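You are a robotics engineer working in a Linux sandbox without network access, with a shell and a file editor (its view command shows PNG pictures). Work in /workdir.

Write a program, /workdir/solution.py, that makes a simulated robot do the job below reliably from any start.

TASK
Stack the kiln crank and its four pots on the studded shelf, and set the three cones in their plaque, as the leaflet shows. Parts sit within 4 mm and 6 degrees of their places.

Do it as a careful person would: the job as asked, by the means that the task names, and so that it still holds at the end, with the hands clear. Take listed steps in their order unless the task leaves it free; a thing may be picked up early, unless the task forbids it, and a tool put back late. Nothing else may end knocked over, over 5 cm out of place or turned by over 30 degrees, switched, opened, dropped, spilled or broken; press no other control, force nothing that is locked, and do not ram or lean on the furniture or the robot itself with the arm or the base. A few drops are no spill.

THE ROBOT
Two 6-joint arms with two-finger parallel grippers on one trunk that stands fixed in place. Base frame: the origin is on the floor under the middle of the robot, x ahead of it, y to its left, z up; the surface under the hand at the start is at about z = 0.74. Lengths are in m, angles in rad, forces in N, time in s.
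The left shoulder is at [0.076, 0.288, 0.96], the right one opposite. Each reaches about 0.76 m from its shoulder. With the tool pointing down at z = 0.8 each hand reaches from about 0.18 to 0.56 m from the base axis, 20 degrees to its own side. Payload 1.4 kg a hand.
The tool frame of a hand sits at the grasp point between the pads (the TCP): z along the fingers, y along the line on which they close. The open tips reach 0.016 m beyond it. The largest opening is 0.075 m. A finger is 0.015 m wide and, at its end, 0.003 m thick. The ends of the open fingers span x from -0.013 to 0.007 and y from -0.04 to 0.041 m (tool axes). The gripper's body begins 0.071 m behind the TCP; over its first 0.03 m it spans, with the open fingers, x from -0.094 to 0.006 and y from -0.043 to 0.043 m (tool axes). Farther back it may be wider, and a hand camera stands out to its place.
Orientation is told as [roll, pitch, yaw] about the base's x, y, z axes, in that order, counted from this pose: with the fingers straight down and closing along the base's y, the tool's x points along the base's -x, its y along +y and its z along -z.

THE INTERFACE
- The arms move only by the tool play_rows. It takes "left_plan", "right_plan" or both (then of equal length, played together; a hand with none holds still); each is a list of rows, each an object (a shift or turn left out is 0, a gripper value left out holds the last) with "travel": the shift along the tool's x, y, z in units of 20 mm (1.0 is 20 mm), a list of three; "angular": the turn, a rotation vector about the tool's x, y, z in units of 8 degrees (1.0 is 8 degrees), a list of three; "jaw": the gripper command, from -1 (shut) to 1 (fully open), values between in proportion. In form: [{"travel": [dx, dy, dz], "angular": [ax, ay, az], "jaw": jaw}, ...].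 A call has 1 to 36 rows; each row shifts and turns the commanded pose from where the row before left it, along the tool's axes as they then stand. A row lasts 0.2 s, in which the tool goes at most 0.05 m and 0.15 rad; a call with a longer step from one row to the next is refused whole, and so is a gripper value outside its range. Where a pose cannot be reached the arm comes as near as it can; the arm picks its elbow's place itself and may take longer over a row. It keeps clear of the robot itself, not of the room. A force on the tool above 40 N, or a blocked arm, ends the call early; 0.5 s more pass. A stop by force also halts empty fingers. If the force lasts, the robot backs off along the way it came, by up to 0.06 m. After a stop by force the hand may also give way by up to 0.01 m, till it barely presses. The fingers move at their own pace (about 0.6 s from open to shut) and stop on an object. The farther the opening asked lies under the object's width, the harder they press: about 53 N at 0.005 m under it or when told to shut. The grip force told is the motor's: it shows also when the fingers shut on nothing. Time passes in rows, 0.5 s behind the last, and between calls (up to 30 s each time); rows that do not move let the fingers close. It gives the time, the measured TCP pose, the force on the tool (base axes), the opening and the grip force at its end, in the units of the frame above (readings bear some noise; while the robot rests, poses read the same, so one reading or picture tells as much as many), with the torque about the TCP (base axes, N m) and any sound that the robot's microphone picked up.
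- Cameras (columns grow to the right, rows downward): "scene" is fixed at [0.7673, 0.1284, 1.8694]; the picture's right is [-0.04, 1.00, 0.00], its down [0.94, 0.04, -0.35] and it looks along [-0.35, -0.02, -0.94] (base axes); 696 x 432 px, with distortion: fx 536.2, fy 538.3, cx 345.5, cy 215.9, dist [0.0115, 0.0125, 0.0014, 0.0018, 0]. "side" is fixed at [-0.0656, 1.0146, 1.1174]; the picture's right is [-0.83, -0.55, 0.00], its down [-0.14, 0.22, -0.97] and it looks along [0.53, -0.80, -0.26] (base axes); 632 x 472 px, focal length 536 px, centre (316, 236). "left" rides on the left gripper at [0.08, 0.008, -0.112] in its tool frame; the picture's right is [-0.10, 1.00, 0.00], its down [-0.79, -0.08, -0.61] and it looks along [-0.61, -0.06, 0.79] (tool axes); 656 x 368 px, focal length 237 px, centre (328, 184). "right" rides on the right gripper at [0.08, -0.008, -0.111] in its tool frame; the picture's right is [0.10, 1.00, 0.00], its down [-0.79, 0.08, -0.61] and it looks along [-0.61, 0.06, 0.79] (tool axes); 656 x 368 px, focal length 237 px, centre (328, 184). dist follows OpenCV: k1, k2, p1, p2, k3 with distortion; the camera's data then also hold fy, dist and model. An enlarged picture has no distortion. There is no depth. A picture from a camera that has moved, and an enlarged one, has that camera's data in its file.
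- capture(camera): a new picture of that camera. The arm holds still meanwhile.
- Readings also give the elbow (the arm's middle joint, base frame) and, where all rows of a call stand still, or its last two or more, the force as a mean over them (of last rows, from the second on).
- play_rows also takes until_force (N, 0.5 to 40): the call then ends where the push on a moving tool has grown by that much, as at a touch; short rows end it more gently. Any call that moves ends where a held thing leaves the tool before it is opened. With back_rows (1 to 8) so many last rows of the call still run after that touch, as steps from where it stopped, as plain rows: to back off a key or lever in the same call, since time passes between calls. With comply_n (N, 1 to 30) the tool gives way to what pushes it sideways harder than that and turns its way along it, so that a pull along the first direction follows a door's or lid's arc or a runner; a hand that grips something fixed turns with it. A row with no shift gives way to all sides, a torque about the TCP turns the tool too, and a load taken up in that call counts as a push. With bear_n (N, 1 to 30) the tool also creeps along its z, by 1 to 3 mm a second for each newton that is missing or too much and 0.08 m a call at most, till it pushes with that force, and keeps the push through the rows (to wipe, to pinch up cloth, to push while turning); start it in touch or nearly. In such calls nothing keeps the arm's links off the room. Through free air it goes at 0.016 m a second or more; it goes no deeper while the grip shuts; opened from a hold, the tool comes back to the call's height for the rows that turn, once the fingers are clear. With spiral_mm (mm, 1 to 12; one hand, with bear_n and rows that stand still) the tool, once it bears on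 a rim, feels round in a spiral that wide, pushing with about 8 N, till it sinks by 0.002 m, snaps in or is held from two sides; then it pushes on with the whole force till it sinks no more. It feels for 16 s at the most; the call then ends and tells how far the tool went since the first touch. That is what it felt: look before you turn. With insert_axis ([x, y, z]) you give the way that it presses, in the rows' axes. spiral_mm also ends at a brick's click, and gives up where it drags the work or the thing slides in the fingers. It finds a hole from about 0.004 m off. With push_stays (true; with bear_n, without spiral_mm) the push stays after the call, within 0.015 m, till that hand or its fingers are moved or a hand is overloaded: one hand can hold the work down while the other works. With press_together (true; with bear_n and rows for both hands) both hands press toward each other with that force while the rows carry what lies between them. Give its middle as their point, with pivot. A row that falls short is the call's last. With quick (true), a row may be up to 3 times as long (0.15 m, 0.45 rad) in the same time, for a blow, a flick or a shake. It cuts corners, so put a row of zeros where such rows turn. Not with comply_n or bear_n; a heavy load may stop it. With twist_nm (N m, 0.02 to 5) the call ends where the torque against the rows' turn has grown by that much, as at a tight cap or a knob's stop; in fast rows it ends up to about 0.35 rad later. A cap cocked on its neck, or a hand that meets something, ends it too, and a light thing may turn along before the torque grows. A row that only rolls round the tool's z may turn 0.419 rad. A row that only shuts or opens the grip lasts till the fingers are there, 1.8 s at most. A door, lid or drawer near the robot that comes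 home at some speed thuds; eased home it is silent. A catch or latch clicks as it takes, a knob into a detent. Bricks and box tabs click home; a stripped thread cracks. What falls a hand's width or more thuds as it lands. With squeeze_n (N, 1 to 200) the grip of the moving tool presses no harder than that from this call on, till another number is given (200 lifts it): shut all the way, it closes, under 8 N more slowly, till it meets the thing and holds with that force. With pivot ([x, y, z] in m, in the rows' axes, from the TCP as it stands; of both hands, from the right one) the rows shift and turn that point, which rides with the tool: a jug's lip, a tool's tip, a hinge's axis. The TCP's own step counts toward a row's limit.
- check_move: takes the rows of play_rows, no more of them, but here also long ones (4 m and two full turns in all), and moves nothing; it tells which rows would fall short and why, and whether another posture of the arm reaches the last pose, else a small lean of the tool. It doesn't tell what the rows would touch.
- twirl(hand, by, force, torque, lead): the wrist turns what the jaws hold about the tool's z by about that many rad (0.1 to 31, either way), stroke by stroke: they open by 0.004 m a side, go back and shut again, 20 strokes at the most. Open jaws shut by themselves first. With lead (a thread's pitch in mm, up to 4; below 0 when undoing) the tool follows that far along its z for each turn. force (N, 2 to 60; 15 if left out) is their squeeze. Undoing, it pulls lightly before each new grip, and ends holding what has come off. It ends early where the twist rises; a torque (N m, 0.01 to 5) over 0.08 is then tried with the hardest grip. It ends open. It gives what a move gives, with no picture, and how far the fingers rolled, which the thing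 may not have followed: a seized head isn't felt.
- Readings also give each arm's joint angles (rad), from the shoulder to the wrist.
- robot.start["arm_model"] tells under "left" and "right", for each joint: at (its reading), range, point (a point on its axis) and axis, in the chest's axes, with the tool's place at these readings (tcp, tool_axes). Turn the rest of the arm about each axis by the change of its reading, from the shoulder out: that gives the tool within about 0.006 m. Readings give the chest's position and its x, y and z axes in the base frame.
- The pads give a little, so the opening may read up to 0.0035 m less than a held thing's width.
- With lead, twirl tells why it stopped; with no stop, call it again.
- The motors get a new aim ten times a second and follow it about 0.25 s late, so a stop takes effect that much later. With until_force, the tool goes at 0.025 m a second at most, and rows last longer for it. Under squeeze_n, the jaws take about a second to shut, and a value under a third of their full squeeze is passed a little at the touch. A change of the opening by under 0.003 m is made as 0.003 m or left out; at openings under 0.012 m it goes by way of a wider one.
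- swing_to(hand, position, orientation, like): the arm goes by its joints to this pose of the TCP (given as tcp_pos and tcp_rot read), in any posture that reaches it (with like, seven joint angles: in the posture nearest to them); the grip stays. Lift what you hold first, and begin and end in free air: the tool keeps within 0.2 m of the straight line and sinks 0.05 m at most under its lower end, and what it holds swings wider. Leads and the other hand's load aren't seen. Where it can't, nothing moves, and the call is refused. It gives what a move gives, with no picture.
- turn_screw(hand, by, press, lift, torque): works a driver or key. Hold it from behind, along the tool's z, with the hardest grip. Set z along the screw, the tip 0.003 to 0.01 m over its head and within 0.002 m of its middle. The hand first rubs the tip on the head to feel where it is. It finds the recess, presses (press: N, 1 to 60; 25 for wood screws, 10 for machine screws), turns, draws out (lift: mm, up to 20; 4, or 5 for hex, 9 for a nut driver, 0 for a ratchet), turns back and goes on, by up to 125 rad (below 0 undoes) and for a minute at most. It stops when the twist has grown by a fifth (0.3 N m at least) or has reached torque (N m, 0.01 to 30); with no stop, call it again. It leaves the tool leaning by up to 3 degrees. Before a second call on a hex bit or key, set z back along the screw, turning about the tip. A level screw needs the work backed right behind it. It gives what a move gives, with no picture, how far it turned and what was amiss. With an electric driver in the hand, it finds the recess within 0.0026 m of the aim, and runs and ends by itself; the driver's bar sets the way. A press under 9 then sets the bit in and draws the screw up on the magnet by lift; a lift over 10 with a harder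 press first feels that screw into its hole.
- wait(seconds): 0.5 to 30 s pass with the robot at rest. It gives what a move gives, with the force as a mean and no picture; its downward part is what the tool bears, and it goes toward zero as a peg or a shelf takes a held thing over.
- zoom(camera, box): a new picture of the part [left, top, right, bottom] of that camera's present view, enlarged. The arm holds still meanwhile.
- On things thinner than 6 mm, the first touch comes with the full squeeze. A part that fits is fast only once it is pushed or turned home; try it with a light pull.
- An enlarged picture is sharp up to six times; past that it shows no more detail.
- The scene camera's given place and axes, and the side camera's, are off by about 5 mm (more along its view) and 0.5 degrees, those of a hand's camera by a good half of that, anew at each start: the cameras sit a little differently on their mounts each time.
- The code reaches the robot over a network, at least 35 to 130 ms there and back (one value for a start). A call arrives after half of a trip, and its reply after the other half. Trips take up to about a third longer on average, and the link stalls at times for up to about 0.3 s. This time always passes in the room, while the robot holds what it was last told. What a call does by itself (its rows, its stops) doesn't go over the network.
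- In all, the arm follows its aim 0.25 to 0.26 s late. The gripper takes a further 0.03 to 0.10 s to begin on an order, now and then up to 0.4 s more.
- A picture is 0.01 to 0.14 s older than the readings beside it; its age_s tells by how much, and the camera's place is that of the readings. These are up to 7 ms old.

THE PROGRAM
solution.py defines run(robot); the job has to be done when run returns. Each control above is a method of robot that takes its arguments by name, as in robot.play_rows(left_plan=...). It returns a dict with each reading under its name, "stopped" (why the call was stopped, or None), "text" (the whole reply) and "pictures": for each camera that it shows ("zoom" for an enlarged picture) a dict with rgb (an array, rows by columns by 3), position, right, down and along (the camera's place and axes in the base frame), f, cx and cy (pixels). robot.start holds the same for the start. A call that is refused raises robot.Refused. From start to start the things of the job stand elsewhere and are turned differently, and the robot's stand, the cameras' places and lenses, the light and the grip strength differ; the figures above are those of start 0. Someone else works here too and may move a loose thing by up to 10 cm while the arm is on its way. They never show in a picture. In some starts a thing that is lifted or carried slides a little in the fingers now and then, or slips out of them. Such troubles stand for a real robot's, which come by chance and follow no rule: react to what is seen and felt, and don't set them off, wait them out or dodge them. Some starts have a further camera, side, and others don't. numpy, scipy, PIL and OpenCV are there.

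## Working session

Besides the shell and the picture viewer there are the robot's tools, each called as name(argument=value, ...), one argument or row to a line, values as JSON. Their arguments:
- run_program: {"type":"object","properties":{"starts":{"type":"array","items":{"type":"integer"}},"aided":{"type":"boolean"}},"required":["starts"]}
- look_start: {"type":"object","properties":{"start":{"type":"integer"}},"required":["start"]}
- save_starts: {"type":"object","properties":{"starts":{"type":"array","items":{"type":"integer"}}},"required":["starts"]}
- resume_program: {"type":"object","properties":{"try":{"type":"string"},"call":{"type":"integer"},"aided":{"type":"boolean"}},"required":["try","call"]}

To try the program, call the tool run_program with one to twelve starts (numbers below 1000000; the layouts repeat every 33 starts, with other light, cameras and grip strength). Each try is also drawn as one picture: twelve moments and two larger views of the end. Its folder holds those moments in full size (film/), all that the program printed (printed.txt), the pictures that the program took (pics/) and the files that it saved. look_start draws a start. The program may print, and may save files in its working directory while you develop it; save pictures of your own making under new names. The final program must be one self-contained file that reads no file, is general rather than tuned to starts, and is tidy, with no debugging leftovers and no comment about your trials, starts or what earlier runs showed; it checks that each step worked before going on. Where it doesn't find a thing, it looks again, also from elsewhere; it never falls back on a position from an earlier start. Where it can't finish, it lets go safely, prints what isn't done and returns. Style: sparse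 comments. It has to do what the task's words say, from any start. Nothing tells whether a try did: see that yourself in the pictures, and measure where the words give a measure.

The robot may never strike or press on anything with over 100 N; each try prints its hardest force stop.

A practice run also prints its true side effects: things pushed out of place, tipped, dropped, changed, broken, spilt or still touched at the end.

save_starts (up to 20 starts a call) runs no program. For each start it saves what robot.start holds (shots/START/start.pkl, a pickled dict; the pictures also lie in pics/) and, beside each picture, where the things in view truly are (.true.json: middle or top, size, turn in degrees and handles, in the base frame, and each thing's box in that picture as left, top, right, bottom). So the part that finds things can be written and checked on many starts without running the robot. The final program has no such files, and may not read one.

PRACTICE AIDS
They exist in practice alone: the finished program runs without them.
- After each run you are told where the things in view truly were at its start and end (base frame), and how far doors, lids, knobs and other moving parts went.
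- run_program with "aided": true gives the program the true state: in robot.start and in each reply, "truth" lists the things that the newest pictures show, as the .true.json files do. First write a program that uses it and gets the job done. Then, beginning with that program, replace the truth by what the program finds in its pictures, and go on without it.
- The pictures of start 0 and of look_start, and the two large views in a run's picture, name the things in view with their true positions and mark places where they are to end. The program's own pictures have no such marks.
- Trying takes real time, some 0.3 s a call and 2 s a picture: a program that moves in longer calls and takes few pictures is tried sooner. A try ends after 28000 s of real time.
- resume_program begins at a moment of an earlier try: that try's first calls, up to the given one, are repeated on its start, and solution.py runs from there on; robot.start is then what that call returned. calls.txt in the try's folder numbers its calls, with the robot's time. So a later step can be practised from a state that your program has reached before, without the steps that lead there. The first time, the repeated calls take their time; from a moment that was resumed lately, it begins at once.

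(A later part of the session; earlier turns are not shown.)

```bash
cd /workdir && cat src/arm.py src/plan.py
```

```text
from vision import *

OPEN, EMPTY = 0.075, 0.003
BLOCKS = {
    'zero': ([0] * 6, [0.025, 0.02, 0.02, 0.03, 0.03, 0.04]),
    'base': ([0] * 5, [0.015, 0.015, 0.008, 0.015, 0.015]),
    'mount': ([0] * 6, [0.003] * 3 + [0.005] * 3),
    'sag': ([0.0007, 0.0006, 0.0045, 0.01], [0.0006, 0.0006, 0.003, 0.005]),
    'lash': ([0.0018, 0.0006, 0.0004, 0.0004, 0.0004, 0.0005], [0.0008] + [0.0003] * 5),
    'rest': ([0] * 6, [0.0006] * 3 + [0.0012] * 3),
}
ENDS = np.cumsum([0] + [len(m) for m, _ in BLOCKS.values()])
PART = {name: slice(a, b) for name, a, b in zip(BLOCKS, ENDS, ENDS[1:])}
MEANS, SIZES = (np.concatenate(column).astype(float) for column in zip(*BLOCKS.values()))
JITTER = np.array([0.0003] * 3 + [0.0007] * 3)
STICTION = np.array([0.0021, 0.0058, 0.004, 0.004, 0.0022, 0.001])  # how far each joint trails its aim


class Trouble(Exception):
    """A step did not work."""


def weight_torques(points, axes, p, R):
    masses = [(1.4, (points[1] + points[2]) / 2), (1.0, (points[2] + points[3]) / 2), (0.45, points[3]),
              (0.4, points[4] + 0.02 * R[:, 2]), (0.7, p + R @ [-0.044, 0, -0.09])]
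    out = []
    for j in range(1, 5):
        moment = sum(m * (c - points[j]) for m, c in masses[j - 1:])
        out.append(9.81 * (moment[0] * axes[j][1] - moment[1] * axes[j][0]))
    return np.array(out)


def finger_balls():
    """Balls over one finger: x, distance from its pad, z and radius."""
    rows = []
    for z, far, r in ((0.0148, -0.007, 0.0015), (0.01, -0.013, 0.002), (0.004, -0.017, 0.0025), (-0.004, -0.023, 0.003),
                      (-0.012, -0.03, 0.004), (-0.022, -0.039, 0.006), (-0.034, -0.052, 0.009), (-0.047, -0.072, 0.012),
                      (-0.061, -0.097, 0.0145)):
        first, last = 0.007 - r + 0.1 * r, far + r
        rows += [(x, r, z, r) for x in np.linspace(first, last, 2 + int((first - last) / (0.004 + 1.2 * r)))]
    return np.array(rows)


PADS = finger_balls()
PALM = np.array([(x, y, -0.08, 0.016) for x in np.linspace(-0.084, -0.004, 5) for y in (-0.029, 0, 0.029)]
                + [(-0.08, 0, -0.103, 0.024), (-0.044, 0, -0.11, 0.034), (-0.044, 0, -0.135, 0.034)])
STICK = np.array([(x, 0.1 * x, -0.121, 0.011) for x in (0.01, 0.028, 0.046, 0.062)] + [(0.086, 0.008, -0.119, 0.018)])
HAND_BALLS = 2 * len(PADS) + len(PALM) + len(STICK)


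def own_gap(hand, balls):
    """The gap between the hand and its own arm's foot and upper arm, for sets of balls."""
    foot = np.broadcast_to(np.r_[arm_root(hand) - 0.05 * UP, 0.055], (len(balls), 1, 4))
    mine = np.concatenate([foot, balls[:, HAND_BALLS + 11:HAND_BALLS + 16]], 1)[:, None]
    outer = balls[:, [0, len(PADS), HAND_BALLS - 1, HAND_BALLS - 3], None]
    return (np.linalg.norm(outer[..., :3] - mine[..., :3], axis=-1) - outer[..., 3] - mine[..., 3]).min((1, 2))


class Arm:
    """Moves one arm, and learns from its camera where the hand truly is (a Kalman filter over the arm's faults)."""

    def __init__(self, robot, hand):
        self.robot, self.hand = robot, hand
        self.x, self.P = MEANS.copy(), np.diag(SIZES ** 2)
        self.slack = self.droop = self.bare_droop = np.zeros(6)
        self.q = read_joints(hand, robot.start)
        self.read(robot.start)
        self.aim, self.seen_at = self.q.copy(), self.q.copy()
        picture = robot.start['pictures'][hand]
        eye, (p, R) = eye_of(picture), fk(hand, self.q)
        self.lens = lens_of(picture)
        self.camera = (R.T @ (eye.p - p), R.T @ eye.R)
        self.held = self.load = self.stopped = None

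    def read(self, reply):
        q = read_joints(self.hand, reply)
        p, R = fk(self.hand, q)
        miss = np.r_[reply[self.hand + '_tcp_pos'] - p, log(read_rot(reply[self.hand + '_tcp_rot']) @ R.T)]
        w = np.array([8.0] * 3 + [1.0] * 3)
        J = jacobian(self.hand, q) * w[:, None]
        q = q + np.linalg.solve(J.T @ J + 0.3 * np.eye(6), J.T @ (miss * w))
        self.take_up(q)
        self.refresh()
        self.width, self.squeeze = reply[self.hand + '_width'], reply[self.hand + '_finger_force']
        self.force = np.array(reply.get(self.hand + '_mean force', reply[self.hand + '_force']))

    def take_up(self, q):
        self.slack = np.clip(self.slack - (q - self.q) / (MEANS[PART['lash']] + 0.0005), -1, 1)
        self.q = q

    def bend(self, q, x):
        d = x[PART['zero']] + x[PART['lash']] * self.slack
        d[1:5] += x[PART['sag']] * weight_torques(*chain(self.hand, q))
        return d

    def frame(self, x):
        """The turn and shift from the arm's own frame to the room's."""
        base, root = x[PART['base']], arm_root(self.hand)
        turn = exp([base[3], base[4], 0.0])
        return turn, root + base[:3] - turn @ root

    def refresh(self):
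        self.bent, self.stand = self.bend(self.q, self.x), self.frame(self.x)

    def pose(self, q):
        """The tool's pose at other readings, with the arm bent as it is now."""
        (p, R), (turn, shift) = fk(self.hand, q + self.bent), self.stand
        return turn @ p + shift, turn @ R

    def balls(self, q, width, loaded=False):
        """For many readings, the tool's places and balls over the hand and the arm."""
        (_, shoulder, elbow, wrist, centre, _), axes, p, R = chain(self.hand, q + self.bent)
        hand = np.tile(np.vstack([PADS, PADS, PALM, STICK * [1, SIDE[self.hand], 1, 1]]), (len(q), 1, 1))
        hand[:, :2 * len(PADS), 1] += np.reshape(width, (-1, 1)) / 2
        hand[:, :len(PADS), 1] *= -1
        links = [centre + k * axes[4] for k in (0, 0.045, 0.078)] + [(centre + wrist) / 2]
        links += [*np.linspace(wrist, elbow, 7), *np.linspace(elbow, shoulder, 6)[1:]]
        pts = [hand[..., :3] @ R.swapaxes(1, 2) + p[:, None], np.stack(links, 1)]
        radii = [hand[0, :, 3], np.r_[0.038, 0.038, 0.038, np.full(len(links) - 3, 0.045)]]
        if loaded and self.held is not None:
            cover = self.held.shape.cover
            pts.append((cover[:, :3] @ self.load[1].T + self.load[0]) @ R.swapaxes(1, 2) + p[:, None])
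            radii.append(cover[:, 3])
        turn, shift = self.stand
        pts = np.concatenate(pts, 1) @ turn.T + shift
        return p @ turn.T + shift, np.dstack([pts, np.tile(np.concatenate(radii), (len(q), 1))])

    def detours(self, q):
        """Postures over and behind one."""
        p, R = self.pose(q)
        back = unit((arm_root(self.hand) - p) * [1, 1, 0])
        moves = ((0.03, 0), (0.07, 0), (0.12, 0), (0.19, 0), (0.02, 0.06), (0.07, 0.07), (0.14, 0.08), (0.04, 0.14))
        return [d for d in (self.rough_joints(p + up * UP + r * back, R) for up, r in moves) if within(d, 0.03)]

    def drawn_in(self, az, r, z, tilt):
        return self.rough_joints(arm_root(self.hand) * [1, 1, 0] + rz(az) @ [r, 0, z], tool_rot(az, tilt))

    def havens(self):
        """Postures near the arm's foot, to pass through."""
        found = (self.drawn_in(az, *rest) for az in np.arange(-1.6, 1.7, 0.4)
                 for rest in ((0.3, 0.9, 0.2), (0.42, 0.9, 0.4), (0.24, 1.0, 0.2), (0.38, 1.04, 0.6), (0.3, 1.18, 0.8)))
        return [q for q in found if within(q, 0.03)]

    def tool(self, x=None):
        x = self.x if x is None else x
        p, R = fk(self.hand, self.q + self.bend(self.q, x))
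        (turn, shift), rest = self.frame(x), x[PART['rest']]
        return turn @ p + shift + rest[:3], exp(rest[3:]) @ turn @ R

    def lens_pose(self, x=None):
        """The camera's pose in the tool's frame."""
        mount = (self.x if x is None else x)[PART['mount']]
        return self.camera[0] + mount[:3], exp(mount[3:]) @ self.camera[1]

    def eye(self, x=None):
        (p, R), (at, axes) = self.tool(x), self.lens_pose(x)
        return Eye(p + R @ at, R @ axes)

    def rough_joints(self, p, R):
        turn, shift = self.stand
        return ik(self.hand, (p - shift) @ turn, turn.T @ R) - self.bent

    def joints(self, p, R):
        """The readings at which the tool truly has this pose."""
        rest = self.x[PART['rest']]
        q = self.rough_joints(p - rest[:3], exp(-rest[3:]) @ R)
        if not within(q, -0.01):
            raise Trouble('a pose is out of reach')
        return q + self.bent - self.bend(q, self.x)

    def expect(self):
        """The camera pose that the model expects, a square root of its covariance, and its slopes."""
        keep, rest = math.exp(-np.abs(self.q - self.seen_at).max() / 0.4), PART['rest']
        self.seen_at = self.q.copy()
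        self.x[rest] *= keep
        self.P[rest] *= keep
        self.P[:, rest] *= keep
        self.P[rest, rest] += np.diag((1 - keep ** 2) * SIZES[rest] ** 2)
        eye, J = self.eye(), []
        for step in np.eye(len(self.x)) * 1e-5:
            other = self.eye(self.x + step)
            J.append(np.r_[other.p - eye.p, log(other.R @ eye.R.T)] / 1e-5)
        J = np.array(J).T
        return eye, np.linalg.cholesky(J @ self.P @ J.T + np.diag(JITTER ** 2)), J

    def learn(self, J, root, twist, covariance):
        S = root @ root.T
        gain = self.P @ J.T @ np.linalg.inv(S)
        self.x = self.x + gain @ twist
        self.P = self.P - gain @ (S - covariance) @ gain.T
        self.refresh()

    def hold(self, body):
        """Notes where a body lies in the hand."""
        p, R = self.tool()
        self.held, self.load = body, (R.T @ (body.p - p), R.T @ body.R)

    def centre(self, point, across):
        """The pads square the held body: one of its points comes between them, one of its axes across them."""
        at, axes = self.load
        middle = (at + axes @ point) * [1, 0, 1]
        axes = exp(np.cross(axes @ across, [0, 1, 0])) @ axes
        self.load = (middle - axes @ point, axes)

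    def carry(self):
        if self.held is not None:
            p, R = self.tool()
            self.held.p, self.held.R = p + R @ self.load[0], R @ self.load[1]

    def tool_for(self, p, R):
        """The tool's pose that puts the held body there."""
        axes = R @ self.load[1].T
        return p - axes @ self.load[0], axes

    def play(self, aims, **options):
        """Sends joint aims as rows; without any, one row that stands still."""
        poses, rows = [fk(self.hand, q) for q in [self.aim] + aims], []
        for (p0, A), (p1, B) in zip(poses, poses[1:]):
            turn = log(A.T @ B)
            n = math.ceil(max(np.linalg.norm(p1 - p0) / 0.048, np.linalg.norm(turn) / 0.145, 0.5))
            rows += [{'travel': ((p1 - p0) @ A @ exp(k * turn / n) / n / 0.02).tolist(),
                      'angular': (np.degrees(turn / n) / 8).tolist()} for k in range(n)]
        rows = rows or [{'jaw': options.pop('jaw')}]
        for first in range(0, len(rows), 36):
            reply = self.robot.play_rows(**{self.hand + '_plan': rows[first:first + 36]}, **options)
            self.stopped = reply['stopped'] or next((key for key in reply if 'out of reach' in key), None)
            if self.stopped:
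                break
        for q in () if self.stopped else aims[:-1]:
            self.take_up(q - aims[-1] + read_joints(self.hand, reply))
        self.read(reply)
        self.aim = self.q.copy() if self.stopped else aims[-1] if aims else self.aim
        self.carry()

    def follow(self, path, pace=1.0, eased=True, gain=0.7, **options):
        """Moves the joints through waypoints, aiming ahead by their friction and droop."""
        aims, q = [], self.q
        for goal in path:
            lead = self.droop + STICTION * np.clip((goal - q) / 0.002, -1, 1)
            (p0, A), (p1, B) = fk(self.hand, q), fk(self.hand, goal)
            size = max(np.abs(goal - q).max() / 0.1, np.linalg.norm(p1 - p0) / 0.035, np.linalg.norm(log(A.T @ B)) / 0.11)
            t = np.linspace(0, 1, math.ceil(size / pace * (1 + 0.5 * eased) + 0.001) + 1 + 2 * eased)[bool(aims):]
            aims += [np.clip(q + (goal - q) * s + lead, LOW, HIGH) for s in (t * t * (3 - 2 * t) if eased else t)]
            q = goal
        self.play(aims, **options)
        if self.stopped:
            raise Trouble(f'the {self.hand} arm was stopped: {self.stopped}')
        self.droop = np.clip(self.droop + gain * (q - self.q), -0.06, 0.06)
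        if self.held is None:
            self.bare_droop = self.droop
        elif self.width < EMPTY:
            raise Trouble(f'the {self.held.kind} has slipped out')

    def grip(self, width, squeeze=200):
        self.play([], jaw=float(np.clip(2 * width / OPEN - 1, -1, 1)), squeeze_n=squeeze)

    def shift(self, p, R, pace=0.4, gain=0.5, **options):
        """A straight move to a true pose."""
        p0, A = self.tool()
        n = max(1, math.ceil(max(np.linalg.norm(p - p0) / 0.012, np.linalg.norm(log(R @ A.T)) / 0.04)))
        path = [self.joints(p0 + (p - p0) * k / n, exp(log(R @ A.T) * k / n) @ A) for k in range(1, n + 1)]
        self.follow(path, pace, False, gain, **options)

    def settle(self, p, R, slack=0.001, upright=0.0015, point=(0, 0, 0), tries=6):
        """Nudges the arm till a point of the tool stands where that pose puts it; returns the miss."""
        for left in range(tries, -1, -1):
            at, axes = self.tool()
            miss = p + R @ point - at - axes @ point
            if left == 0 or (math.hypot(*miss[:2]) < slack and abs(miss[2]) < upright
                             and np.linalg.norm(log(R @ axes.T)) < 0.012):
                return miss
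            self.shift(p, R)
from room import *

WIDTHS = {'blue': 0.0535, 'pink': 0.0555, 'green': 0.0555, 'yellow': 0.0555, 'tall': 0.0246, 'short': 0.0246,
          'setter': 0.022, 'plaque': 0.03, **dict.fromkeys(CONES, 0.0095)}
SQUEEZES = {'setter': 45, 'plaque': 30, **dict.fromkeys(POTS + PILLARS, 30), **dict.fromkeys(CONES, 20)}
TILTS = np.radians([-40, -30, -20, -10, 0, 10, 20, 28, 35, 41, 46, 50, 54, 59, 65])
REGRASP, RISE = 2.5, 0.032
TIPS = np.array([[0.006, 0, 0.0163], [-0.007, 0, 0.0155], [-0.013, 0, 0.01]])


class Grasp:
    """The tool's pose in a part's frame, with the pad's point put on the part's point.

    A hand that leans sideways to take a part rights it between the pads, so it gives it without that lean."""

    def __init__(self, kind, point, yaw, tilt, floor, cost=0.0, pad=(-0.002, 0, 0.004), width=None, room=0.018, lean=0.0):
        R, self.point = tool_rot(yaw, tilt), np.array(point, float)
        p = self.point - R @ pad
        p[2] = max(p[2], floor - (TIPS @ R[2]).min())
        turn = exp(lean * rz(yaw)[:, 0])
        self.poses = [(self.point + turn @ (p - self.point) + 0.018 * abs(lean) * UP, turn @ R), (p, R)]
        self.width, self.squeeze = width or WIDTHS[kind], SQUEEZES[kind]
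        self.openings = [min(self.width + room, OPEN), self.width + 0.009]
        self.cost = cost + 0.6 * (wrap(tilt) - 0.2) ** 2 + 15 * abs(lean)

    def as_held(self, load):
        """This grasp as the part truly lies in the hand."""
        grasp = copy.copy(self)
        grasp.poses = [(-load[0] @ load[1], load[1].T)] * 2
        return grasp


def grasps_for(kind, tilts=TILTS):
    out = []
    for t in tilts:
        if kind in POTS:
            z = {'blue': 0.038, 'yellow': 0.0235}.get(kind, 0.017)
            out += [Grasp(kind, (0, 0, z), 0, t, 0.005, cost, room=room) for room, cost in ((0.02, 0), (0.011, 0.8))]
        elif kind in PILLARS:
            body = SHAPES[kind].height - 0.0204
            out += [Grasp(kind, (0, 0, body - 0.014), 0, t, 0.005, cost, room=room) for room, cost in ((0.02, 0), (0.011, 0.8))]
            out.append(Grasp(kind, (0, 0, body + 0.009), 0, t, body + 0.002, 2.5, (-0.001, 0, 0.009), 0.0108))
        elif kind == 'setter':
            out += [Grasp(kind, (0, 0.044, 0.006), yaw, t, 0.002, cost, (-0.002, 0, 0.011))
                    for yaw, cost in ((-math.pi / 2, 0), (math.pi / 2, 0.2))]
            out.append(Grasp(kind, (0, RING, 0.006), -math.pi / 2, t, 0.002, 4, (-0.002, 0, 0.011), 0.0306))
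        elif kind == 'plaque':
            out += [Grasp(kind, (x, 0, 0.009), yaw, t, 0.0035, 15 * abs(x), (-0.002, 0, 0.009), room=0.013, lean=lean)
                    for yaw in (0, math.pi) for x in (-0.028, -0.014, 0, 0.014, 0.028) for lean in (0, -0.22, 0.22)]
        else:
            out += [Grasp(kind, (0, -0.0015, z), yaw, t, 0.016, cost, room=0.012)
                    for yaw in (0, math.pi) for z, cost in ((0.032, 0), (0.042, 0.4))]
    return out


GRASPS = {kind: grasps_for(kind) for kind in WIDTHS}


def spins_of(body):
    """Turns about a part's own axis that leave it looking the same."""
    return np.arange(0, 2 * math.pi - 0.01, PERIODS.get(body.kind, math.pi / 12))


class Stance:
    """One arm's pose at a part that stands somewhere, for one grasp."""

    def __init__(self, arm, grasp, spin, p, R, cost):
        self.arm, self.grasp, self.spin, self.p, self.R, self.cost = arm, grasp, spin, p, R, cost

    def tool_at(self, body):
        return body.at(self.p), body.R @ self.R


def strain(q):
    """How awkward postures are."""
    tight = np.maximum(0.3 - np.minimum(q - LOW, HIGH - q), 0) / 0.2
    straight = np.maximum(0.9 - q[..., 2] + BEND, 0) / 0.4
    return (tight ** 2).sum(-1) + straight ** 2 + 0.5 * q[..., 4] ** 2 + 0.12 * q[..., 5] ** 2


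def stances(room, arm, body, grasps, rise, skip, giving=False, spare=1.0):
    """For each grasp the best stance at a part, from which the hand can also rise that far."""
    if not grasps:
        return {}
    spins, heights = spins_of(body), np.linspace(0, rise, 2 + int(rise / 0.025))
    which, spin = (a.ravel() for a in np.meshgrid(np.arange(len(grasps)), spins))
    places, axes = (np.array([g.poses[giving][k] for g in grasps])[which] for k in (0, 1))
    places, axes = (rz(spin) @ places[..., None])[..., 0], rz(spin) @ axes
    p, R = body.at(places), body.R @ axes
    q = arm.rough_joints(p + heights[:, None, None] * UP, R)
    left = np.flatnonzero((within(q, 0.02 + 0.03 * spare) & (q[..., 2] > BEND + 0.14 + 0.08 * spare)).all(0) & (np.abs(R[:, 2, 1]) < 0.55))
    cost, crowding, widths = strain(q).max(0), np.zeros(len(p)), np.array([g.openings[giving] for g in grasps])[which]
    for level in q:
        if len(left) == 0:
            return {}
        balls = arm.balls(level[left], widths[left])[1]
        gaps = np.vstack([room.gaps(balls, skip), own_gap(arm.hand, balls)])
        crowding[left] = np.maximum(crowding[left], ((np.maximum(0.012 - gaps, 0) / 0.006) ** 2).sum(0))
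        left = left[(gaps.min(0) > 0.0012 * spare) & ((balls[..., 2] - balls[..., 3]).min(1) > TABLE)]
        left = left[np.argsort((cost + crowding)[left])]
        left = left[np.tril(which[left] == which[left, None]).sum(1) <= 5]
    return {grasps[which[k]]: Stance(arm, grasps[which[k]], spin[k], places[k], axes[k], cost[k] + crowding[k])
            for k in left[::-1]}


class Move:
    """One carry of a part by one arm."""

    def __init__(self, body, take, give, goal):
        self.body, self.take, self.give, self.goal = body, take, give, goal
        self.cost, self.origin, self.setbacks = take.cost + give.cost + take.grasp.cost, body.p.copy(), 0


def best_move(body, takes, gives, goal):
    moves = [Move(body, takes[g], gives[g], goal) for g in takes if g in gives]
    return min(moves, key=lambda m: m.cost, default=None)


def rise_for(body):
    """How far a part is lifted before it is carried off."""
    return 0.03 if body.kind in ('setter', 'plaque') else 0.04


def free_spots(room, body, toward):
    """Clear places on the table for a part, the handiest first."""
    upright = Body(body.kind, body.shape, (0, 0, 0), rz(body.yaw) if body.R[2, 2] > 0.9 else np.eye(3))
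    spots = lifted(spots_in(room.area, 0.0125), TABLE)
    spots = spots[room.on_table(spots, body.shape.radius + 0.018)]
    rim = np.vstack([np.zeros(2), polygon(body.shape.radius, 10), polygon(body.shape.radius / 2, 5)])
    spare = np.zeros(len(spots))
    for extra in (0.012, 0.024, 0.036):
        balls = np.dstack([spots[:, None] + lifted(rim, 0.008), np.full((len(spots), len(rim)), extra)])
        spare += room.gaps(balls, [body]).min(0) > 0
    cost = toward(spots) - 0.03 * spare
    chosen = []
    for k in np.argsort(cost):
        if spare[k] and all(np.linalg.norm(spots[k] - c.p) > 0.035 for c in chosen):
            chosen.append(upright.copy(spots[k]))
            if len(chosen) == 14:
                break
    return chosen


def plan_move(room, arms, bodies, goal, shunned):
    """The next carry that brings one of these like parts to a goal: straight there, or to a spot on the table."""
    kind = bodies[0].kind
    there = [b for b in bodies if np.linalg.norm(b.p - goal.p) < 0.03]
    gives = {a: stances(room, a, goal, GRASPS[kind], RISE, there, True) for a in arms}
    takes = {(b, a): stances(room, a, b, GRASPS[kind], rise_for(b), [b]) for b in there or bodies for a in arms}
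    for (b, a), take in takes.items():
        for grasp, stance in take.items():
            stance.cost += sum(0.7 * (b is c) + 0.5 * (a is s.arm) + 1.5 * (grasp is s.grasp) for c, s in shunned)
    direct = [best_move(b, take, gives[a], goal) for (b, a), take in takes.items()]
    best = min(filter(None, direct), key=lambda m: m.cost, default=None)
    ends = {a: min(s.cost + s.grasp.cost for s in give.values()) for a, give in gives.items() if give}
    starts = {key: min(s.cost + s.grasp.cost for s in take.values()) for key, take in takes.items() if take}
    if not ends or not starts:
        return best
    last = min(ends, key=ends.get)
    body, first = min(starts, key=lambda key: starts[key] + 0.3 * (key[1] is not last))
    least, total = starts[body, first] + ends[last] + REGRASP, best.cost if best else np.inf

    def reach(spots):
        return np.max([np.abs(np.linalg.norm((spots - arm_root(a.hand))[:, :2], axis=1) - 0.35) for a in (first, last)], 0)

    for spot in free_spots(room, body, reach) if least < total else ():
        put = best_move(body, takes[body, first], stances(room, first, spot, list(takes[body, first]), 0.04, [body], True), spot)
        again = put and best_move(body, stances(room, last, spot, list(gives[last]), 0.04, [body]), gives[last], goal)
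        if again and put.cost + again.cost + REGRASP < total:
            best, total = put, put.cost + again.cost + REGRASP
        if total < least + 1.0:
            break
    return best
```

```bash
cd /workdir && cat src/kin.py src/room.py dev.py
```

```text
import math
import numpy as np
import cv2
from scipy.spatial import ConvexHull
from scipy.spatial.distance import cdist
from scipy.spatial.transform import Rotation

R0 = np.diag([-1.0, 1.0, -1.0])
UP = np.array([0.0, 0.0, 1.0])
SIDE = {'left': 1.0, 'right': -1.0}
UPPER, FORE, BEND, WRIST, SHOULDER = 0.264, 0.25224, 0.24017, 0.074, 0.02
TO_WRIST = np.array([-0.044, 0.0, -0.1663])
LOW = np.array([-2.5, -1.535, 0.035, -1.535, -1.535, -2.059])
HIGH = np.array([2.5, 2.059, 3.054, 1.535, 1.535, 2.059])


def about(axis, angle):
    R = np.zeros(np.shape(angle) + (3, 3))
    i, j = (axis + 1) % 3, (axis + 2) % 3
    R[..., axis, axis] = 1
    R[..., i, i] = R[..., j, j] = np.cos(angle)
    R[..., j, i] = np.sin(angle)
    R[..., i, j] = -R[..., j, i]
    return R


def rx(angle):
    return about(0, angle)


def ry(angle):
    return about(1, angle)


def rz(angle):
    return about(2, angle)


def exp(v):
    return cv2.Rodrigues(np.asarray(v, float))[0]


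def log(R):
    return Rotation.from_matrix(R).as_rotvec()


def unit(v):
    return v / np.linalg.norm(v)


def wrap(a, period=2 * math.pi):
    return (a + period / 2) % period - period / 2


def tool_rot(yaw, tilt=0.0, roll=0.0):
    """Tool axes with the fingers leaning toward yaw by tilt."""
    return rz(yaw) @ ry(-tilt) @ rx(roll) @ R0


def read_rot(rpy):
    return rz(rpy[2]) @ ry(rpy[1]) @ rx(rpy[0]) @ R0


def arm_root(hand):
    return np.array([0.06, 0.3 * SIDE[hand], 0.96])


def chain(hand, q):
    """Joint points, joint axes, tool place and tool axes at the six joint angles (or at many sets of them)."""
    az, a, b, c, sway, roll = np.moveaxis(q, -1, 0)
    A = rz(az)
    out, across = A[..., 0], A[..., 1]
    root = arm_root(hand) + 0 * out
    shoulder = root + SHOULDER * out
    elbow = shoulder + UPPER * (A @ ry(a))[..., 2]
    wrist = elbow + FORE * (A @ ry(a + b - BEND))[..., 2]
    B = A @ ry(a + b + c - math.pi)
    centre = wrist - WRIST * B[..., 2]
    C = B @ rx(sway)
    R = C @ rz(roll) @ R0
    points = np.array([root, shoulder, elbow, wrist, centre, centre])
    axes = np.array([A[..., 2], across, across, across, B[..., 0], C[..., 2]])
    return points, axes, centre - R @ TO_WRIST, R


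def fk(hand, q):
    return chain(hand, q)[2:]


def jacobian(hand, q):
    points, axes, p, _ = chain(hand, q)
    return np.vstack([np.cross(axes, p - points).T, axes.T])


def ik(hand, p, R):
    """Joint angles for tool poses (elbow up); not a number where one is too far."""
    x, y, z = np.moveaxis(p + R @ TO_WRIST - arm_root(hand), -1, 0)
    az = np.arctan2(y, x)
    M = rz(-az) @ R @ R0
    lean = np.arctan2(M[..., 0, 2], M[..., 2, 2])
    sway = -np.arcsin(np.clip(M[..., 1, 2], -1, 1))
    roll = np.arctan2(M[..., 1, 0], M[..., 1, 1])
    u = np.hypot(x, y) - SHOULDER + WRIST * np.sin(lean)
    v = z + WRIST * np.cos(lean)
    c = (u * u + v * v - UPPER ** 2 - FORE ** 2) / (2 * UPPER * FORE)
    e = np.arccos(np.where(np.abs(c) < 1, c, np.nan))
    a = np.arctan2(u, v) - np.arctan2(FORE * np.sin(e), UPPER + FORE * np.cos(e))
    return np.stack([az, a, e + BEND, lean + math.pi - a - e - BEND, sway, roll], -1)


def within(q, margin):
    return ((q > LOW + margin) & (q < HIGH - margin)).all(-1)


def read_joints(hand, reply):
    j, s = reply[hand + '_joint angles'], SIDE[hand]
    return np.array([-s * j[0], j[1], j[3], j[4], s * (j[5] - math.pi / 2), s * j[6]])
from find import *
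from arm import *
import heapq

NO_MARGIN = 0.02


def block(xs, ys, zs):
    return np.array([(x, y, z) for x in xs for y in ys for z in zs], float)


# What stands round the work, from the table's near right corner.
FURNITURE = [
    block((0.03, 0.4), (-0.8, -0.05), (0.3, 1.09)),
    block((0.35, 1.0), (-0.8, -0.035), (0.3, 1.2)),
    block((0.412, 0.7), (0.08, 0.57), (0.7, 1.035)),
    np.array([(x, y, z) for y in (0.52, 1.02) for x, z in ((0.375, 0.7), (0.55, 1.025), (0.8, 1.025), (0.8, 0.7))]),
    block((0.3, 1.0), (1.1, 1.8), (0.3, 0.92)),
]
TRUNK = [block((-0.15, 0.168), (-0.44, 0.44), (0.76, 0.866)), block((-0.08, 0.03), (-0.05, 0.05), (0.8, 1.8))]


class Room:
    """What is known of the table, and the ways of an arm through it."""

    def __init__(self, corner):
        self.bodies = []
        self.furnish(corner, np.zeros(3))

    def furnish(self, corner, stand):
        self.corner = np.array(corner)
        self.area = np.c_[self.corner, self.corner + BENCH]
        self.fixed = [Solid(f + np.r_[self.corner, 0]) for f in FURNITURE] + [Solid(f + stand) for f in TRUNK]

    def all(self, *kinds):
        return [b for b in self.bodies if b.kind in kinds]

    def one(self, kind):
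        return next(iter(self.all(kind)), None)

    def on_table(self, pts, border):
        return ((pts[..., :2] > self.area[:, 0] + border) & (pts[..., :2] < self.area[:, 1] - border)).all(-1)

    def gaps(self, balls, skip=(), other=None):
        """For sets of balls (set, ball, 4), the gap to each obstacle near by, as rows."""
        flat, rows = balls.reshape(-1, 4).astype(np.float32), []
        pts, radii = flat[:, :3], flat[:, 3]
        low, high = (np.ascontiguousarray(pts.T) + s * (radii + NO_MARGIN) for s in (-1, 1))

        def near(a, b):
            return np.flatnonzero(((low < b[:, None].astype(np.float32)) & (high > a[:, None].astype(np.float32))).all(0))

        def add(found, gap):
            row = np.full(len(flat), NO_MARGIN, np.float32)
            row[found] = gap - radii[found]
            rows.append(row.reshape(len(balls), -1).min(1))

        for solid in self.fixed:
            found = near(solid.corners.min(0), solid.corners.max(0))
            add(found, solid.depth(pts[found]))
        for body in self.bodies:
            corners = body.at(body.shape.corners)
            found = near(corners.min(0), corners.max(0)) if body not in skip else ()
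            if len(found):
                local = body.local(pts[found])
                add(found, np.min([s.depth(local) for s in body.shape.solids], 0))
        if other is not None:
            theirs = other.balls(other.q[None], OPEN)[1][0]
            theirs = theirs[theirs[:, 3] > 0.012]
            found = near(theirs[:, :3].min(0) - 0.08, theirs[:, :3].max(0) + 0.08)
            add(found, (cdist(pts[found], theirs[:, :3]) - theirs[:, 3]).min(1) - 0.025)
        return np.array(rows)

    def sweep_gaps(self, arm, path, width, other):
        """Tool places and least gaps along joint waypoints, with what the arm holds."""
        pts, balls = arm.balls(np.array(path), width, loaded=True)
        gap = self.gaps(balls, [arm.held], other).min(0)
        gap = np.minimum(gap, (balls[..., 2] - balls[..., 3]).min(1) - TABLE)
        return pts, np.minimum(gap, own_gap(arm.hand, balls))

    def route(self, arm, goal, other, width, margin=0.015):
        """Joint waypoints from where the arm stands to a goal, kept over the table when it carries something."""
        nodes = [arm.q, goal] + arm.detours(arm.q) + arm.detours(goal) + arm.havens()
        at, gap = self.sweep_gaps(arm, nodes, width, other)
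        ends = np.minimum(gap[:2], margin) - 0.002
        carried = arm.held is not None
        border = min(0.0, *((p[:2] - self.corner).min() - 0.01 for p in at[:2]))

        def length(i, j):
            high = max(at[i, 2], at[j, 2]) - max(at[0, 2], at[1, 2])
            return np.linalg.norm(at[i] - at[j]) + 0.1 * np.linalg.norm(nodes[i] - nodes[j]) + 0.03 + carried * max(high, 0)

        def free(i, j):
            n = 2 + int(max(np.linalg.norm(at[i] - at[j]) / 0.01, np.abs(nodes[i] - nodes[j]).max() / 0.05))
            pts, gaps = self.sweep_gaps(arm, np.linspace(nodes[i], nodes[j], n), width, other)
            need = (ends + 0.2 * cdist(pts, at[:2])).min(1)
            return (gaps >= np.minimum(need, margin)).all() and (not carried or self.on_table(pts, border).all())

        usable = [0, 1] + [k for k in range(2, len(nodes)) if gap[k] > ends.min()]
        queue, done = [(0.0, 0.0, [0])], set()
        while queue:
            _, cost, way = heapq.heappop(queue)
            if way[-1] in done or (len(way) > 1 and not free(*way[-2:])):
                continue
            if way[-1] == 1:
                return [nodes[k] for k in way[1:]]
            done.add(way[-1])
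            for k in set(usable) - done:
                step = cost + length(way[-1], k)
                heapq.heappush(queue, (step + (length(k, 1) if k != 1 else 0), step, way + [k]))
        return None
# dev harness: logs calls (for replay) and traces the job's steps
import sys,pickle,time,traceback,os,glob; sys.path.insert(0,'/workdir/src'); sys.path.insert(0,'/workdir')
import job as J, sight as S, arm as A, find as F_, vision as V
from job import *
from truth import bodies_of
np.set_printoptions(precision=1,suppress=True,linewidth=200)
KEEP=None; OUT=None; ROBOT=None; VIZ=None; T0=time.time()
def say(*a): print('[%d]'%ROBOT.n,*a,file=OUT,flush=True)
class Tap:
    def __init__(s,robot):
        s.r=robot; s.start=robot.start; s.Refused=robot.Refused; s.n=0; s.f=open('log.pkl','wb'); s.dump('start',{},robot.start); s.truth=robot.start.get('truth'); s.last=robot.start
    def dump(s,n,kw,r):
        r=dict(r); r['pictures']={c:{**p,'rgb':cv2.imencode('.png',np.ascontiguousarray(p['rgb']),[cv2.IMWRITE_PNG_COMPRESSION,1])[1]} for c,p in r.get('pictures',{}).items()}
        pickle.dump((n,kw,r),s.f); s.f.flush()
    def __getattr__(s,n):
        def call(**kw):
            s.n+=1; r=getattr(s.r,n)(**kw); s.dump(n,kw,r); s.note(n,r); return r
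        return call
    def note(s,n,r):
        s.truth=r.get('truth') or s.truth
        if 'time' in r:
            odd=[k+':'+str(r[k]) for k in r if k not in s.start and k not in('truth',) and 'allow a turn' not in k and 'mean force' not in k]
            if odd or r['stopped']: say('REPLY',r['stopped'],odd)
def read_log(path,want=None):
    with open(path,'rb') as f:
        for i in range(10**6):
            try: n,kw,r=pickle.load(f)
            except EOFError: return
            for p in r['pictures'].values() if want is None or i in want or i==0 else (): p['rgb']=cv2.imdecode(p['rgb'],cv2.IMREAD_UNCHANGED)
            yield n,kw,r
class End(BaseException): pass
class Replay(Tap):
    Refused=RuntimeError
    def __init__(s,path,stop=10**9,first=0): s.it=read_log(path,range(max(first-60,0),10**6)); s.start=next(s.it)[2]; s.n=0; s.truth=s.start.get('truth'); s.stop=stop
    def __getattr__(s,n):
        def call(**kw):
            s.n+=1; x=next(s.it,None)
            if x is None or x[0]!=n or s.n>s.stop: say('END of replay',n,x and x[0]); raise End()
            s.note(n,x[2]); return x[2]
        return call
def wrap_method(cls,name,after=None,before=None):
    f=getattr(cls,name)
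    def g(self,*a,**k):
        if before: before(self,*a,**k)
        t=time.time(); r=f(self,*a,**k)
        if after: after(self,r,time.time()-t,*a,**k)
        return r
    setattr(cls,name,g)
mm=lambda v:np.asarray(v)*1000
def on_look(s,fit,t,arm,focus=None,target=None,**k):
    if fit is None: return say('  look FAILED',arm.hand)
    m=''
    for b in (target,arm.held):
        if b is not None: m+=' %s %s %.2f/%d'%(b.kind,mm(fit.twist(b)),*fit.support([b]))
    say('  look',arm.hand[0],mm(fit.twist(fit.eye)),'%.2f/%d'%fit.support(),m,'SUSPECT '+str([(b.kind,'%.2f/%d'%fit.support([b])) for b in s.suspects]) if s.suspects else '','%.0fs'%t)
    if KEEP is not None: KEEP[ROBOT.n]=([(v,Eye(v.eye.p,v.eye.R)) for v in fit.views],[b.copy() for b in fit.blockers],arm.tool(),arm.held and fit.bodies.index(arm.held),arm.width)
    if VIZ and VIZ[0]<=ROBOT.n<=VIZ[1]:
        from viz import draw,tile
        tile([draw(v,fit.traces,1.5) for v in fit.views],'/workdir/tmp/v%d.png'%ROBOT.n,2)
def versus(room):
    T=bodies_of([t for t in ROBOT.truth or []]); P=[]
    for t in T:
        c=[b for b in room.all(t.kind) if np.linalg.norm((b.p-t.p)[:2])<0.03]
        if c: P.append((t,min(c,key=lambda b:np.linalg.norm((b.p-t.p)[:2]))))
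    if len(P)<3: return ''
    a=np.array([t.p[:2] for t,b in P]); b=np.array([b.p[:2] for t,b in P]); a0=a-a.mean(0); b0=b-b.mean(0)
    th=math.atan2((b0[:,0]*a0[:,1]-b0[:,1]*a0[:,0]).sum(),(a0*b0).sum()); r=b0@rz(th)[:2,:2].T-a0
    return 'vs truth %d/%d shift %s turn %.1f rms %.1f max %.1f'%(len(P),len(T),mm(b.mean(0)-a.mean(0)),math.degrees(th),1000*np.sqrt((r**2).sum(1).mean()),1000*np.linalg.norm(r,axis=1).max())
def on_pick(s,m):
    g=m.take.grasp; R=g.poses[1][1]
    say('PICK',m.body.kind,m.take.arm.hand,mm(m.body.p),'->',mm(m.goal.p),'tilt %d pt %s cost %.1f+%.1f'%(round(math.degrees(math.acos(-R[2,2]))),mm(g.point),m.take.cost,m.give.cost))
def install():
    wrap_method(Sight,'look',on_look)
    wrap_method(Sight,'survey',lambda s,r,t:say('survey %.0fs'%t,mm(s.room.corner),s.missing(),versus(s.room)))
    wrap_method(Sight,'lose',lambda s,r,t,b:say('LOST',b.kind,mm(b.p)))
    wrap_method(Sight,'admit',lambda s,r,t,b:hasattr(s,'surveyed') and say('FOUND',b.kind,mm(b.p),'lean %d'%math.degrees(b.lean)))
    wrap_method(Sight,'find_mount',lambda s,r,t,a:(setattr(s,'surveyed',1),say('mount',r,mm(a.x[PART['mount']]))))
    wrap_method(Job,'begin',lambda s,r,t:say('begun %.0fs'%t,s.sight.missing(),versus(s.room)))
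    wrap_method(Job,'pick',None,on_pick); wrap_method(Job,'review',None,snap)
    wrap_method(Job,'place',lambda s,r,t,g,seat:say('PLACED',s.move.body.kind,mm(s.move.body.p-s.move.goal.p),'vs shelf',mm(s.room.one('shelf').local(s.move.body.p)),'yaw %.1f'%math.degrees(wrap(s.move.body.yaw-s.room.one('shelf').yaw,PERIODS.get(s.move.body.kind,1e-9))),'t=%.0f'%(time.time()-T0)))
    def leap(s,b,tw,f=Fit.leap):
        p,R=b.p.copy(),b.R.copy(); h=s.home[b]; f(s,b,tw)
        if s.home[b][0] is not h[0]: say('  LEAP',b.kind,mm(b.p-p),np.degrees(log(b.R@R.T)))
    Fit.leap=leap
    wrap_method(Arm,'settle',lambda s,r,t,*a,**k:say('  settle',mm(r),'in',ROBOT.n-s.n0),lambda s,*a,**k:setattr(s,'n0',ROBOT.n))
    wrap_method(Arm,'grip',lambda s,r,t,w,*a:w==0 and say('  grip',round(s.width*1000,1),s.squeeze),lambda s,w,*a:w>0 and s.held is not None and say('  release at',mm(s.held.p),'force',s.force))
    wrap_method(Arm,'shift',lambda s,r,t,p,R,**k:say('    shift miss',mm(p-s.tool()[0]),mm(log(R@s.tool()[1].T)),'droop',mm(s.droop),'F',s.force))
    f=Trouble.__init__
    Trouble.__init__=lambda s,*a:(say('TROUBLE',*a),f(s,*a))[1]
class P(pickle.Pickler):
    def persistent_id(s,o):
        if isinstance(o,Tap): return 'robot'
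        if isinstance(o,Shape):
            for k,v in SHAPES.items():
                if v is o: return k
class U(pickle.Unpickler):
    def persistent_load(s,k): return ROBOT if k=='robot' else SHAPES[k]
SNAPDIR='.'
def snap(job):
    os.makedirs(SNAPDIR+'/snap',exist_ok=True)
    with open(SNAPDIR+'/snap/%04d.pkl'%ROBOT.n,'wb') as f: P(f).dump(job)
def run_dir(run): return glob.glob('/workdir/runs/%s*'%run)[0]
def load_snap(run,n):
    """the last snapshot at or before call n"""
    fs=[f for f in sorted(glob.glob(run_dir(run)+'/snap/*.pkl')) if int(f[-8:-4])<=n]
    if not fs: return None,0
    return U(open(fs[-1],'rb')).load(),int(fs[-1][-8:-4])
def resumed(job):
    def run(robot):
        def make(r): J.Job=Job; job.begin=lambda:job.__dict__.pop('begin'); return job
        J.Job=make
        J.run(robot)
    return run
def main(robot,body=None,resume=None):
    global OUT,ROBOT,T0
    OUT=open('out.txt','w'); ROBOT=Tap(robot); T0=time.time()
    if not getattr(J,'installed',0): install(); J.installed=1
    if resume:
        job,n=load_snap(*resume); assert n==resume[1],n; body=resumed(job); open('base.txt','w').write('%s %d'%resume)
    try: (body or J.run)(ROBOT)
    except Exception: say(traceback.format_exc()); print(traceback.format_exc()[-300:])
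    say('took %.0fs'%(time.time()-T0))
def replay(run,first=0,last=10**9,viz=False,save=False):
    global OUT,VIZ,ROBOT,SNAPDIR
    OUT=sys.stdout; VIZ=(first,last) if viz else None; d=run_dir(run); SNAPDIR=d if save else '/tmp'
    ROBOT=Replay(d+'/log.pkl',last,first)
    if not getattr(J,'installed',0): install(); J.installed=1
    job,n=load_snap(run,first) if first or os.path.exists(d+'/base.txt') else (None,0)
    while ROBOT.n<n: ROBOT.n+=1; next(ROBOT.it)
    try: (resumed(job) if job else J.run)(ROBOT)
    except (End,Trouble): pass
    return job
if __name__=='__main__':
    a=sys.argv[1:]; flags=[x for x in a if x[0]=='-']; a=[x for x in a if x[0]!='-']
    import dev; dev.replay(a[0],*map(int,a[1:]),viz='-v' in flags,save='-s' in flags)
```

```bash
cd /workdir && cat truth.py surv.py viz.py pics.py; ls; ls runs; cat tmp/../acc.py
```

```text
from devlib import *
from viz import *
import json
NAMES={'studded kiln shelf':'shelf','blue sake cup':'blue','tall crank pillar':'tall','short crank pillar':'short','three-armed setter':'setter','pink ramekin':'pink','green ramekin':'green'}
def bodies_of(things):
    out=[]
    for t in things:
        k=NAMES.get(t['name'])
        if not k: continue
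        R=rz(np.radians(t['yaw'])); p=np.array(t['centre'],float); p[2]=TABLE
        p=p+R@{'shelf':[0,0.0222,0],'setter':[0,-0.018,0]}.get(k,[0,0,0]); out.append(Body(k,SHAPES[k],p,R))
    return out
def truth(s):
    seen={}
    for c in('scene','side','left','right'):
        try:
            for t in json.load(open(f'shots/{s}/pics/000_{c}.true.json'))['things']: seen[(t['name'],tuple(t['centre']))]=t
        except FileNotFoundError: pass
    return bodies_of(seen.values())
def undist(p,k=1):
    p=dict(p)
    K=np.array([[p['f'],0,p['cx']-0.5],[0,p.get('fy',p['f']),p['cy']-0.5],[0,0,1]]); K2=np.array([[p['f']*k,0,p['cx']*k-0.5],[0,p['f']*k,p['cy']*k-0.5],[0,0,1]]); h,w=p['rgb'].shape[:2]
    m=cv2.initUndistortRectifyMap(K,np.array(p.get('dist',[0]*5),float),None,K2,(int(w*k),int(h*k)),cv2.CV_32FC1)
    p['rgb']=cv2.remap(p['rgb'],*m,cv2.INTER_CUBIC); p['f']*=k; p['cx']*=k; p['cy']*=k
    return p
def start(s): return pickle.load(open(f'shots/{s}/start.pkl','rb'))
if __name__=='__main__':
    print(json.load(open('shots/3/pics/000_scene.true.json'))['things'][1])
    E={}
    for s in range(33):
        B=truth(s); p=undist(start(s)['pictures']['scene'],2); v=View(p,eye_of(p)); F=Fit([v],B,{},spread_of(0.008,0.012,0.012,0.012))
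        F.sweep(v.eye,grid(0,0,(0.02,0.02),(0.03,0.0025),(0.03,0.0025),(0.03,0.015)),3); F.settle((6,4,4,3,2)); E[s]=(v.eye.p,v.eye.R); print(s,len(B),(F.twist(v.eye)*1000).round(0),'%.2f'%F.support()[0],end='\n' if s%2 else ' | ')
    pickle.dump(E,open('tmp/eyes.pkl','wb'))
# surv.py RUN: replays the survey, draws the mosaic and prints scores per kind at the true pots
from numfit import *
run=sys.argv[1]; dev.OUT=sys.stdout; dev.ROBOT=R=Replay(run_dir(run)+'/log.pkl'); job=Job(R)
for a in job.arms[::-1]: job.park(a)
s=job.sight; m=s.mosaic; keep=[]; s.mosaic=lambda:(keep.append(m()),keep[-1])[1]; s.survey(); v=keep[0]
print(s.missing(),versus(s.room))
im=draw(v,[Trace(v,b,s.room.bodies,6) for b in s.room.bodies],1.3)
for b in s.room.bodies: cv2.putText(im,b.kind,tuple((v.project(b.p)*1.3).astype(int)),0,0.5,(0,255,255),1)
cv2.imwrite('tmp/a.png',im)
for t in bodies_of(R.start['truth']):
    if t.kind in POTS:
        judge(v,t,[],0.015); print(t.kind,np.round(np.median(lookup(v.tint(),v.project(t.at(PROBES[t.kind]))),0)*100),{k:round(float(judge(v,Body(k,SHAPES[k],t.p),[],0.03)),2) for k in POTS})
import sys; sys.path.insert(0,'/workdir/src')
from vision import *
def draw(view,traces,k=2,extra=None):
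    im=cv2.resize(view.rgb[:,:,::-1].clip(0,255).astype('u1'),None,fx=k,fy=k,interpolation=cv2.INTER_CUBIC)
    for t in traces:
        if t.view is not view: continue
        t.match(3); uv=t.image()[0]; ok=(np.abs(t.misses())<1.2)&(t.weight>0.4)
        for (u,v),o in zip((uv+0.5)*k-0.5,ok): cv2.circle(im,(int(round(u*8)),int(round(v*8))),6,(0,255,0) if o else (0,0,255),-1,cv2.LINE_AA,3)
    return im
def tile(ims,out,cols=2,scale=1):
    h=max(i.shape[0] for i in ims); w=max(i.shape[1] for i in ims); rows=(len(ims)+cols-1)//cols
    M=np.zeros((rows*h,cols*w,3),np.uint8)
    for k,i in enumerate(ims): M[(k//cols)*h:(k//cols)*h+i.shape[0],(k%cols)*w:(k%cols)*w+i.shape[1]]=i
    if scale!=1: M=cv2.resize(M,None,fx=scale,fy=scale,interpolation=cv2.INTER_AREA)
    cv2.imwrite(out,M)
# pics.py RUN out cols scale n1 n2 ...: montage of the logged pictures of these calls
import sys,glob; from dev import read_log; import cv2,numpy as np
from viz import tile
run,out,cols,scale=sys.argv[1:5]; want=list(map(int,sys.argv[5:])); ims={}
for i,(n,kw,r) in enumerate(read_log(glob.glob('runs/%s*/log.pkl'%run)[0],want)):
    if i in want and n!='start':
        for p in r['pictures'].values():
            im=np.ascontiguousarray(p['rgb'][:,:,2::-1]); cv2.putText(im,str(i),(4,18),0,0.6,(0,255,255),2); ims[i]=im
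    if i>=max(want): break
tile([ims[i] for i in want if i in ims],out,int(cols),float(scale))
__pycache__
acc.py
ba.py
ba2.py
bak
cal1.py
cal2.py
cal3.py
cal4.py
cal5.py
col.py
col2.py
cone1.py
crop.py
dbg1.py
det1.py
dev.py
devlib.py
exp2.py
exp3.py
exp4.py
fing.py
fing2.py
fit8.py
fit8b.py
furn.py
furn2.py
furn3.py
furn4.py
grip0.py
keep.py
lag1.py
lag2.py
lag3.py
lay.py
mapdraw.py
maps.py
meas0.py
montage.py
numfit.py
offline1.py
ortho0.py
out.txt
over.py
pics
pics.py
plantest.py
runs
shots
solution.py
src
start0
stitch.py
surv.py
tmp
truth.py
viz.py
003_start19
004_start19
005_start0
006_start0
007_start0
008_start0
009_start0
010_start0
011_start0
012_start0
012_start1
012_start2
# accuracy of kept looks against logged truth
from numfit import *
from truth import NAMES
run=sys.argv[1]; K=pickle.load(open('tmp/keep_%s.pkl'%run,'rb')); T={}
for i,(n,kw,r) in enumerate(read_log(run_dir(run)+'/log.pkl',())):
    if r.get('truth'): T[i]=r['truth']
print(T[30][0])
C={'shelf':(0,-0.023,0.012),'setter':(0,0.018,0.006),'tall':(0,0,0.045),'short':(0,0,0.03),'blue':(0,0,0.028),'pink':(0,0,0.015),'green':(0,0,0.015)}
def pairs(n,tr,kinds):
    for t in tr:
        k=NAMES.get(t['name'])
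        if k in kinds:
            c=[(p+R@C[k],j) for j,(kk,p,R) in enumerate(K[n][1]) if kk==k]
            if c:
                e,j=min(c,key=lambda e:np.linalg.norm(e[0]-t['centre']))
                if np.linalg.norm(e-t['centre'])<0.02: yield k,j,e,np.array(t['centre'])
P=[p for n in K if n<28 for p in pairs(n,T[0],set(C)-{'setter'})]; a=np.array([p[2][:2] for p in P]); b=np.array([p[3][:2] for p in P]); a0=a-a.mean(0); b0=b-b.mean(0)
th=math.atan2((a0[:,0]*b0[:,1]-a0[:,1]*b0[:,0]).sum(),(a0*b0).sum()); f=lambda e:np.r_[rz(th)[:2,:2]@(e[:2]-a.mean(0))+b.mean(0),e[2]]
line=''
for n in sorted(K):
    tool=K[n][2][0]; c=list(pairs(n,T.get(n-1,[])+T.get(n,[]),set(C)-{'setter','shelf'}))
    if not c or n<28: continue
    k,j,e,t=min(c,key=lambda p:np.linalg.norm(p[2]-tool))
    if np.linalg.norm(e-tool)>0.075: continue
    d=K[n][0][0][3]-e; yaw=math.atan2(-d[1],-d[0]); err=rz(-yaw)@(f(e)-t)
    if K[n][3] is None and line and not line.rstrip().endswith(')') and prev is not None: line+=' =>%s'%mm(err); print(line); line=''
    else: line+=(' ' if line else '%d %s '%(n,k))+('H' if K[n][3] is not None else '')+str(mm(err))
    prev=K[n][3]
```

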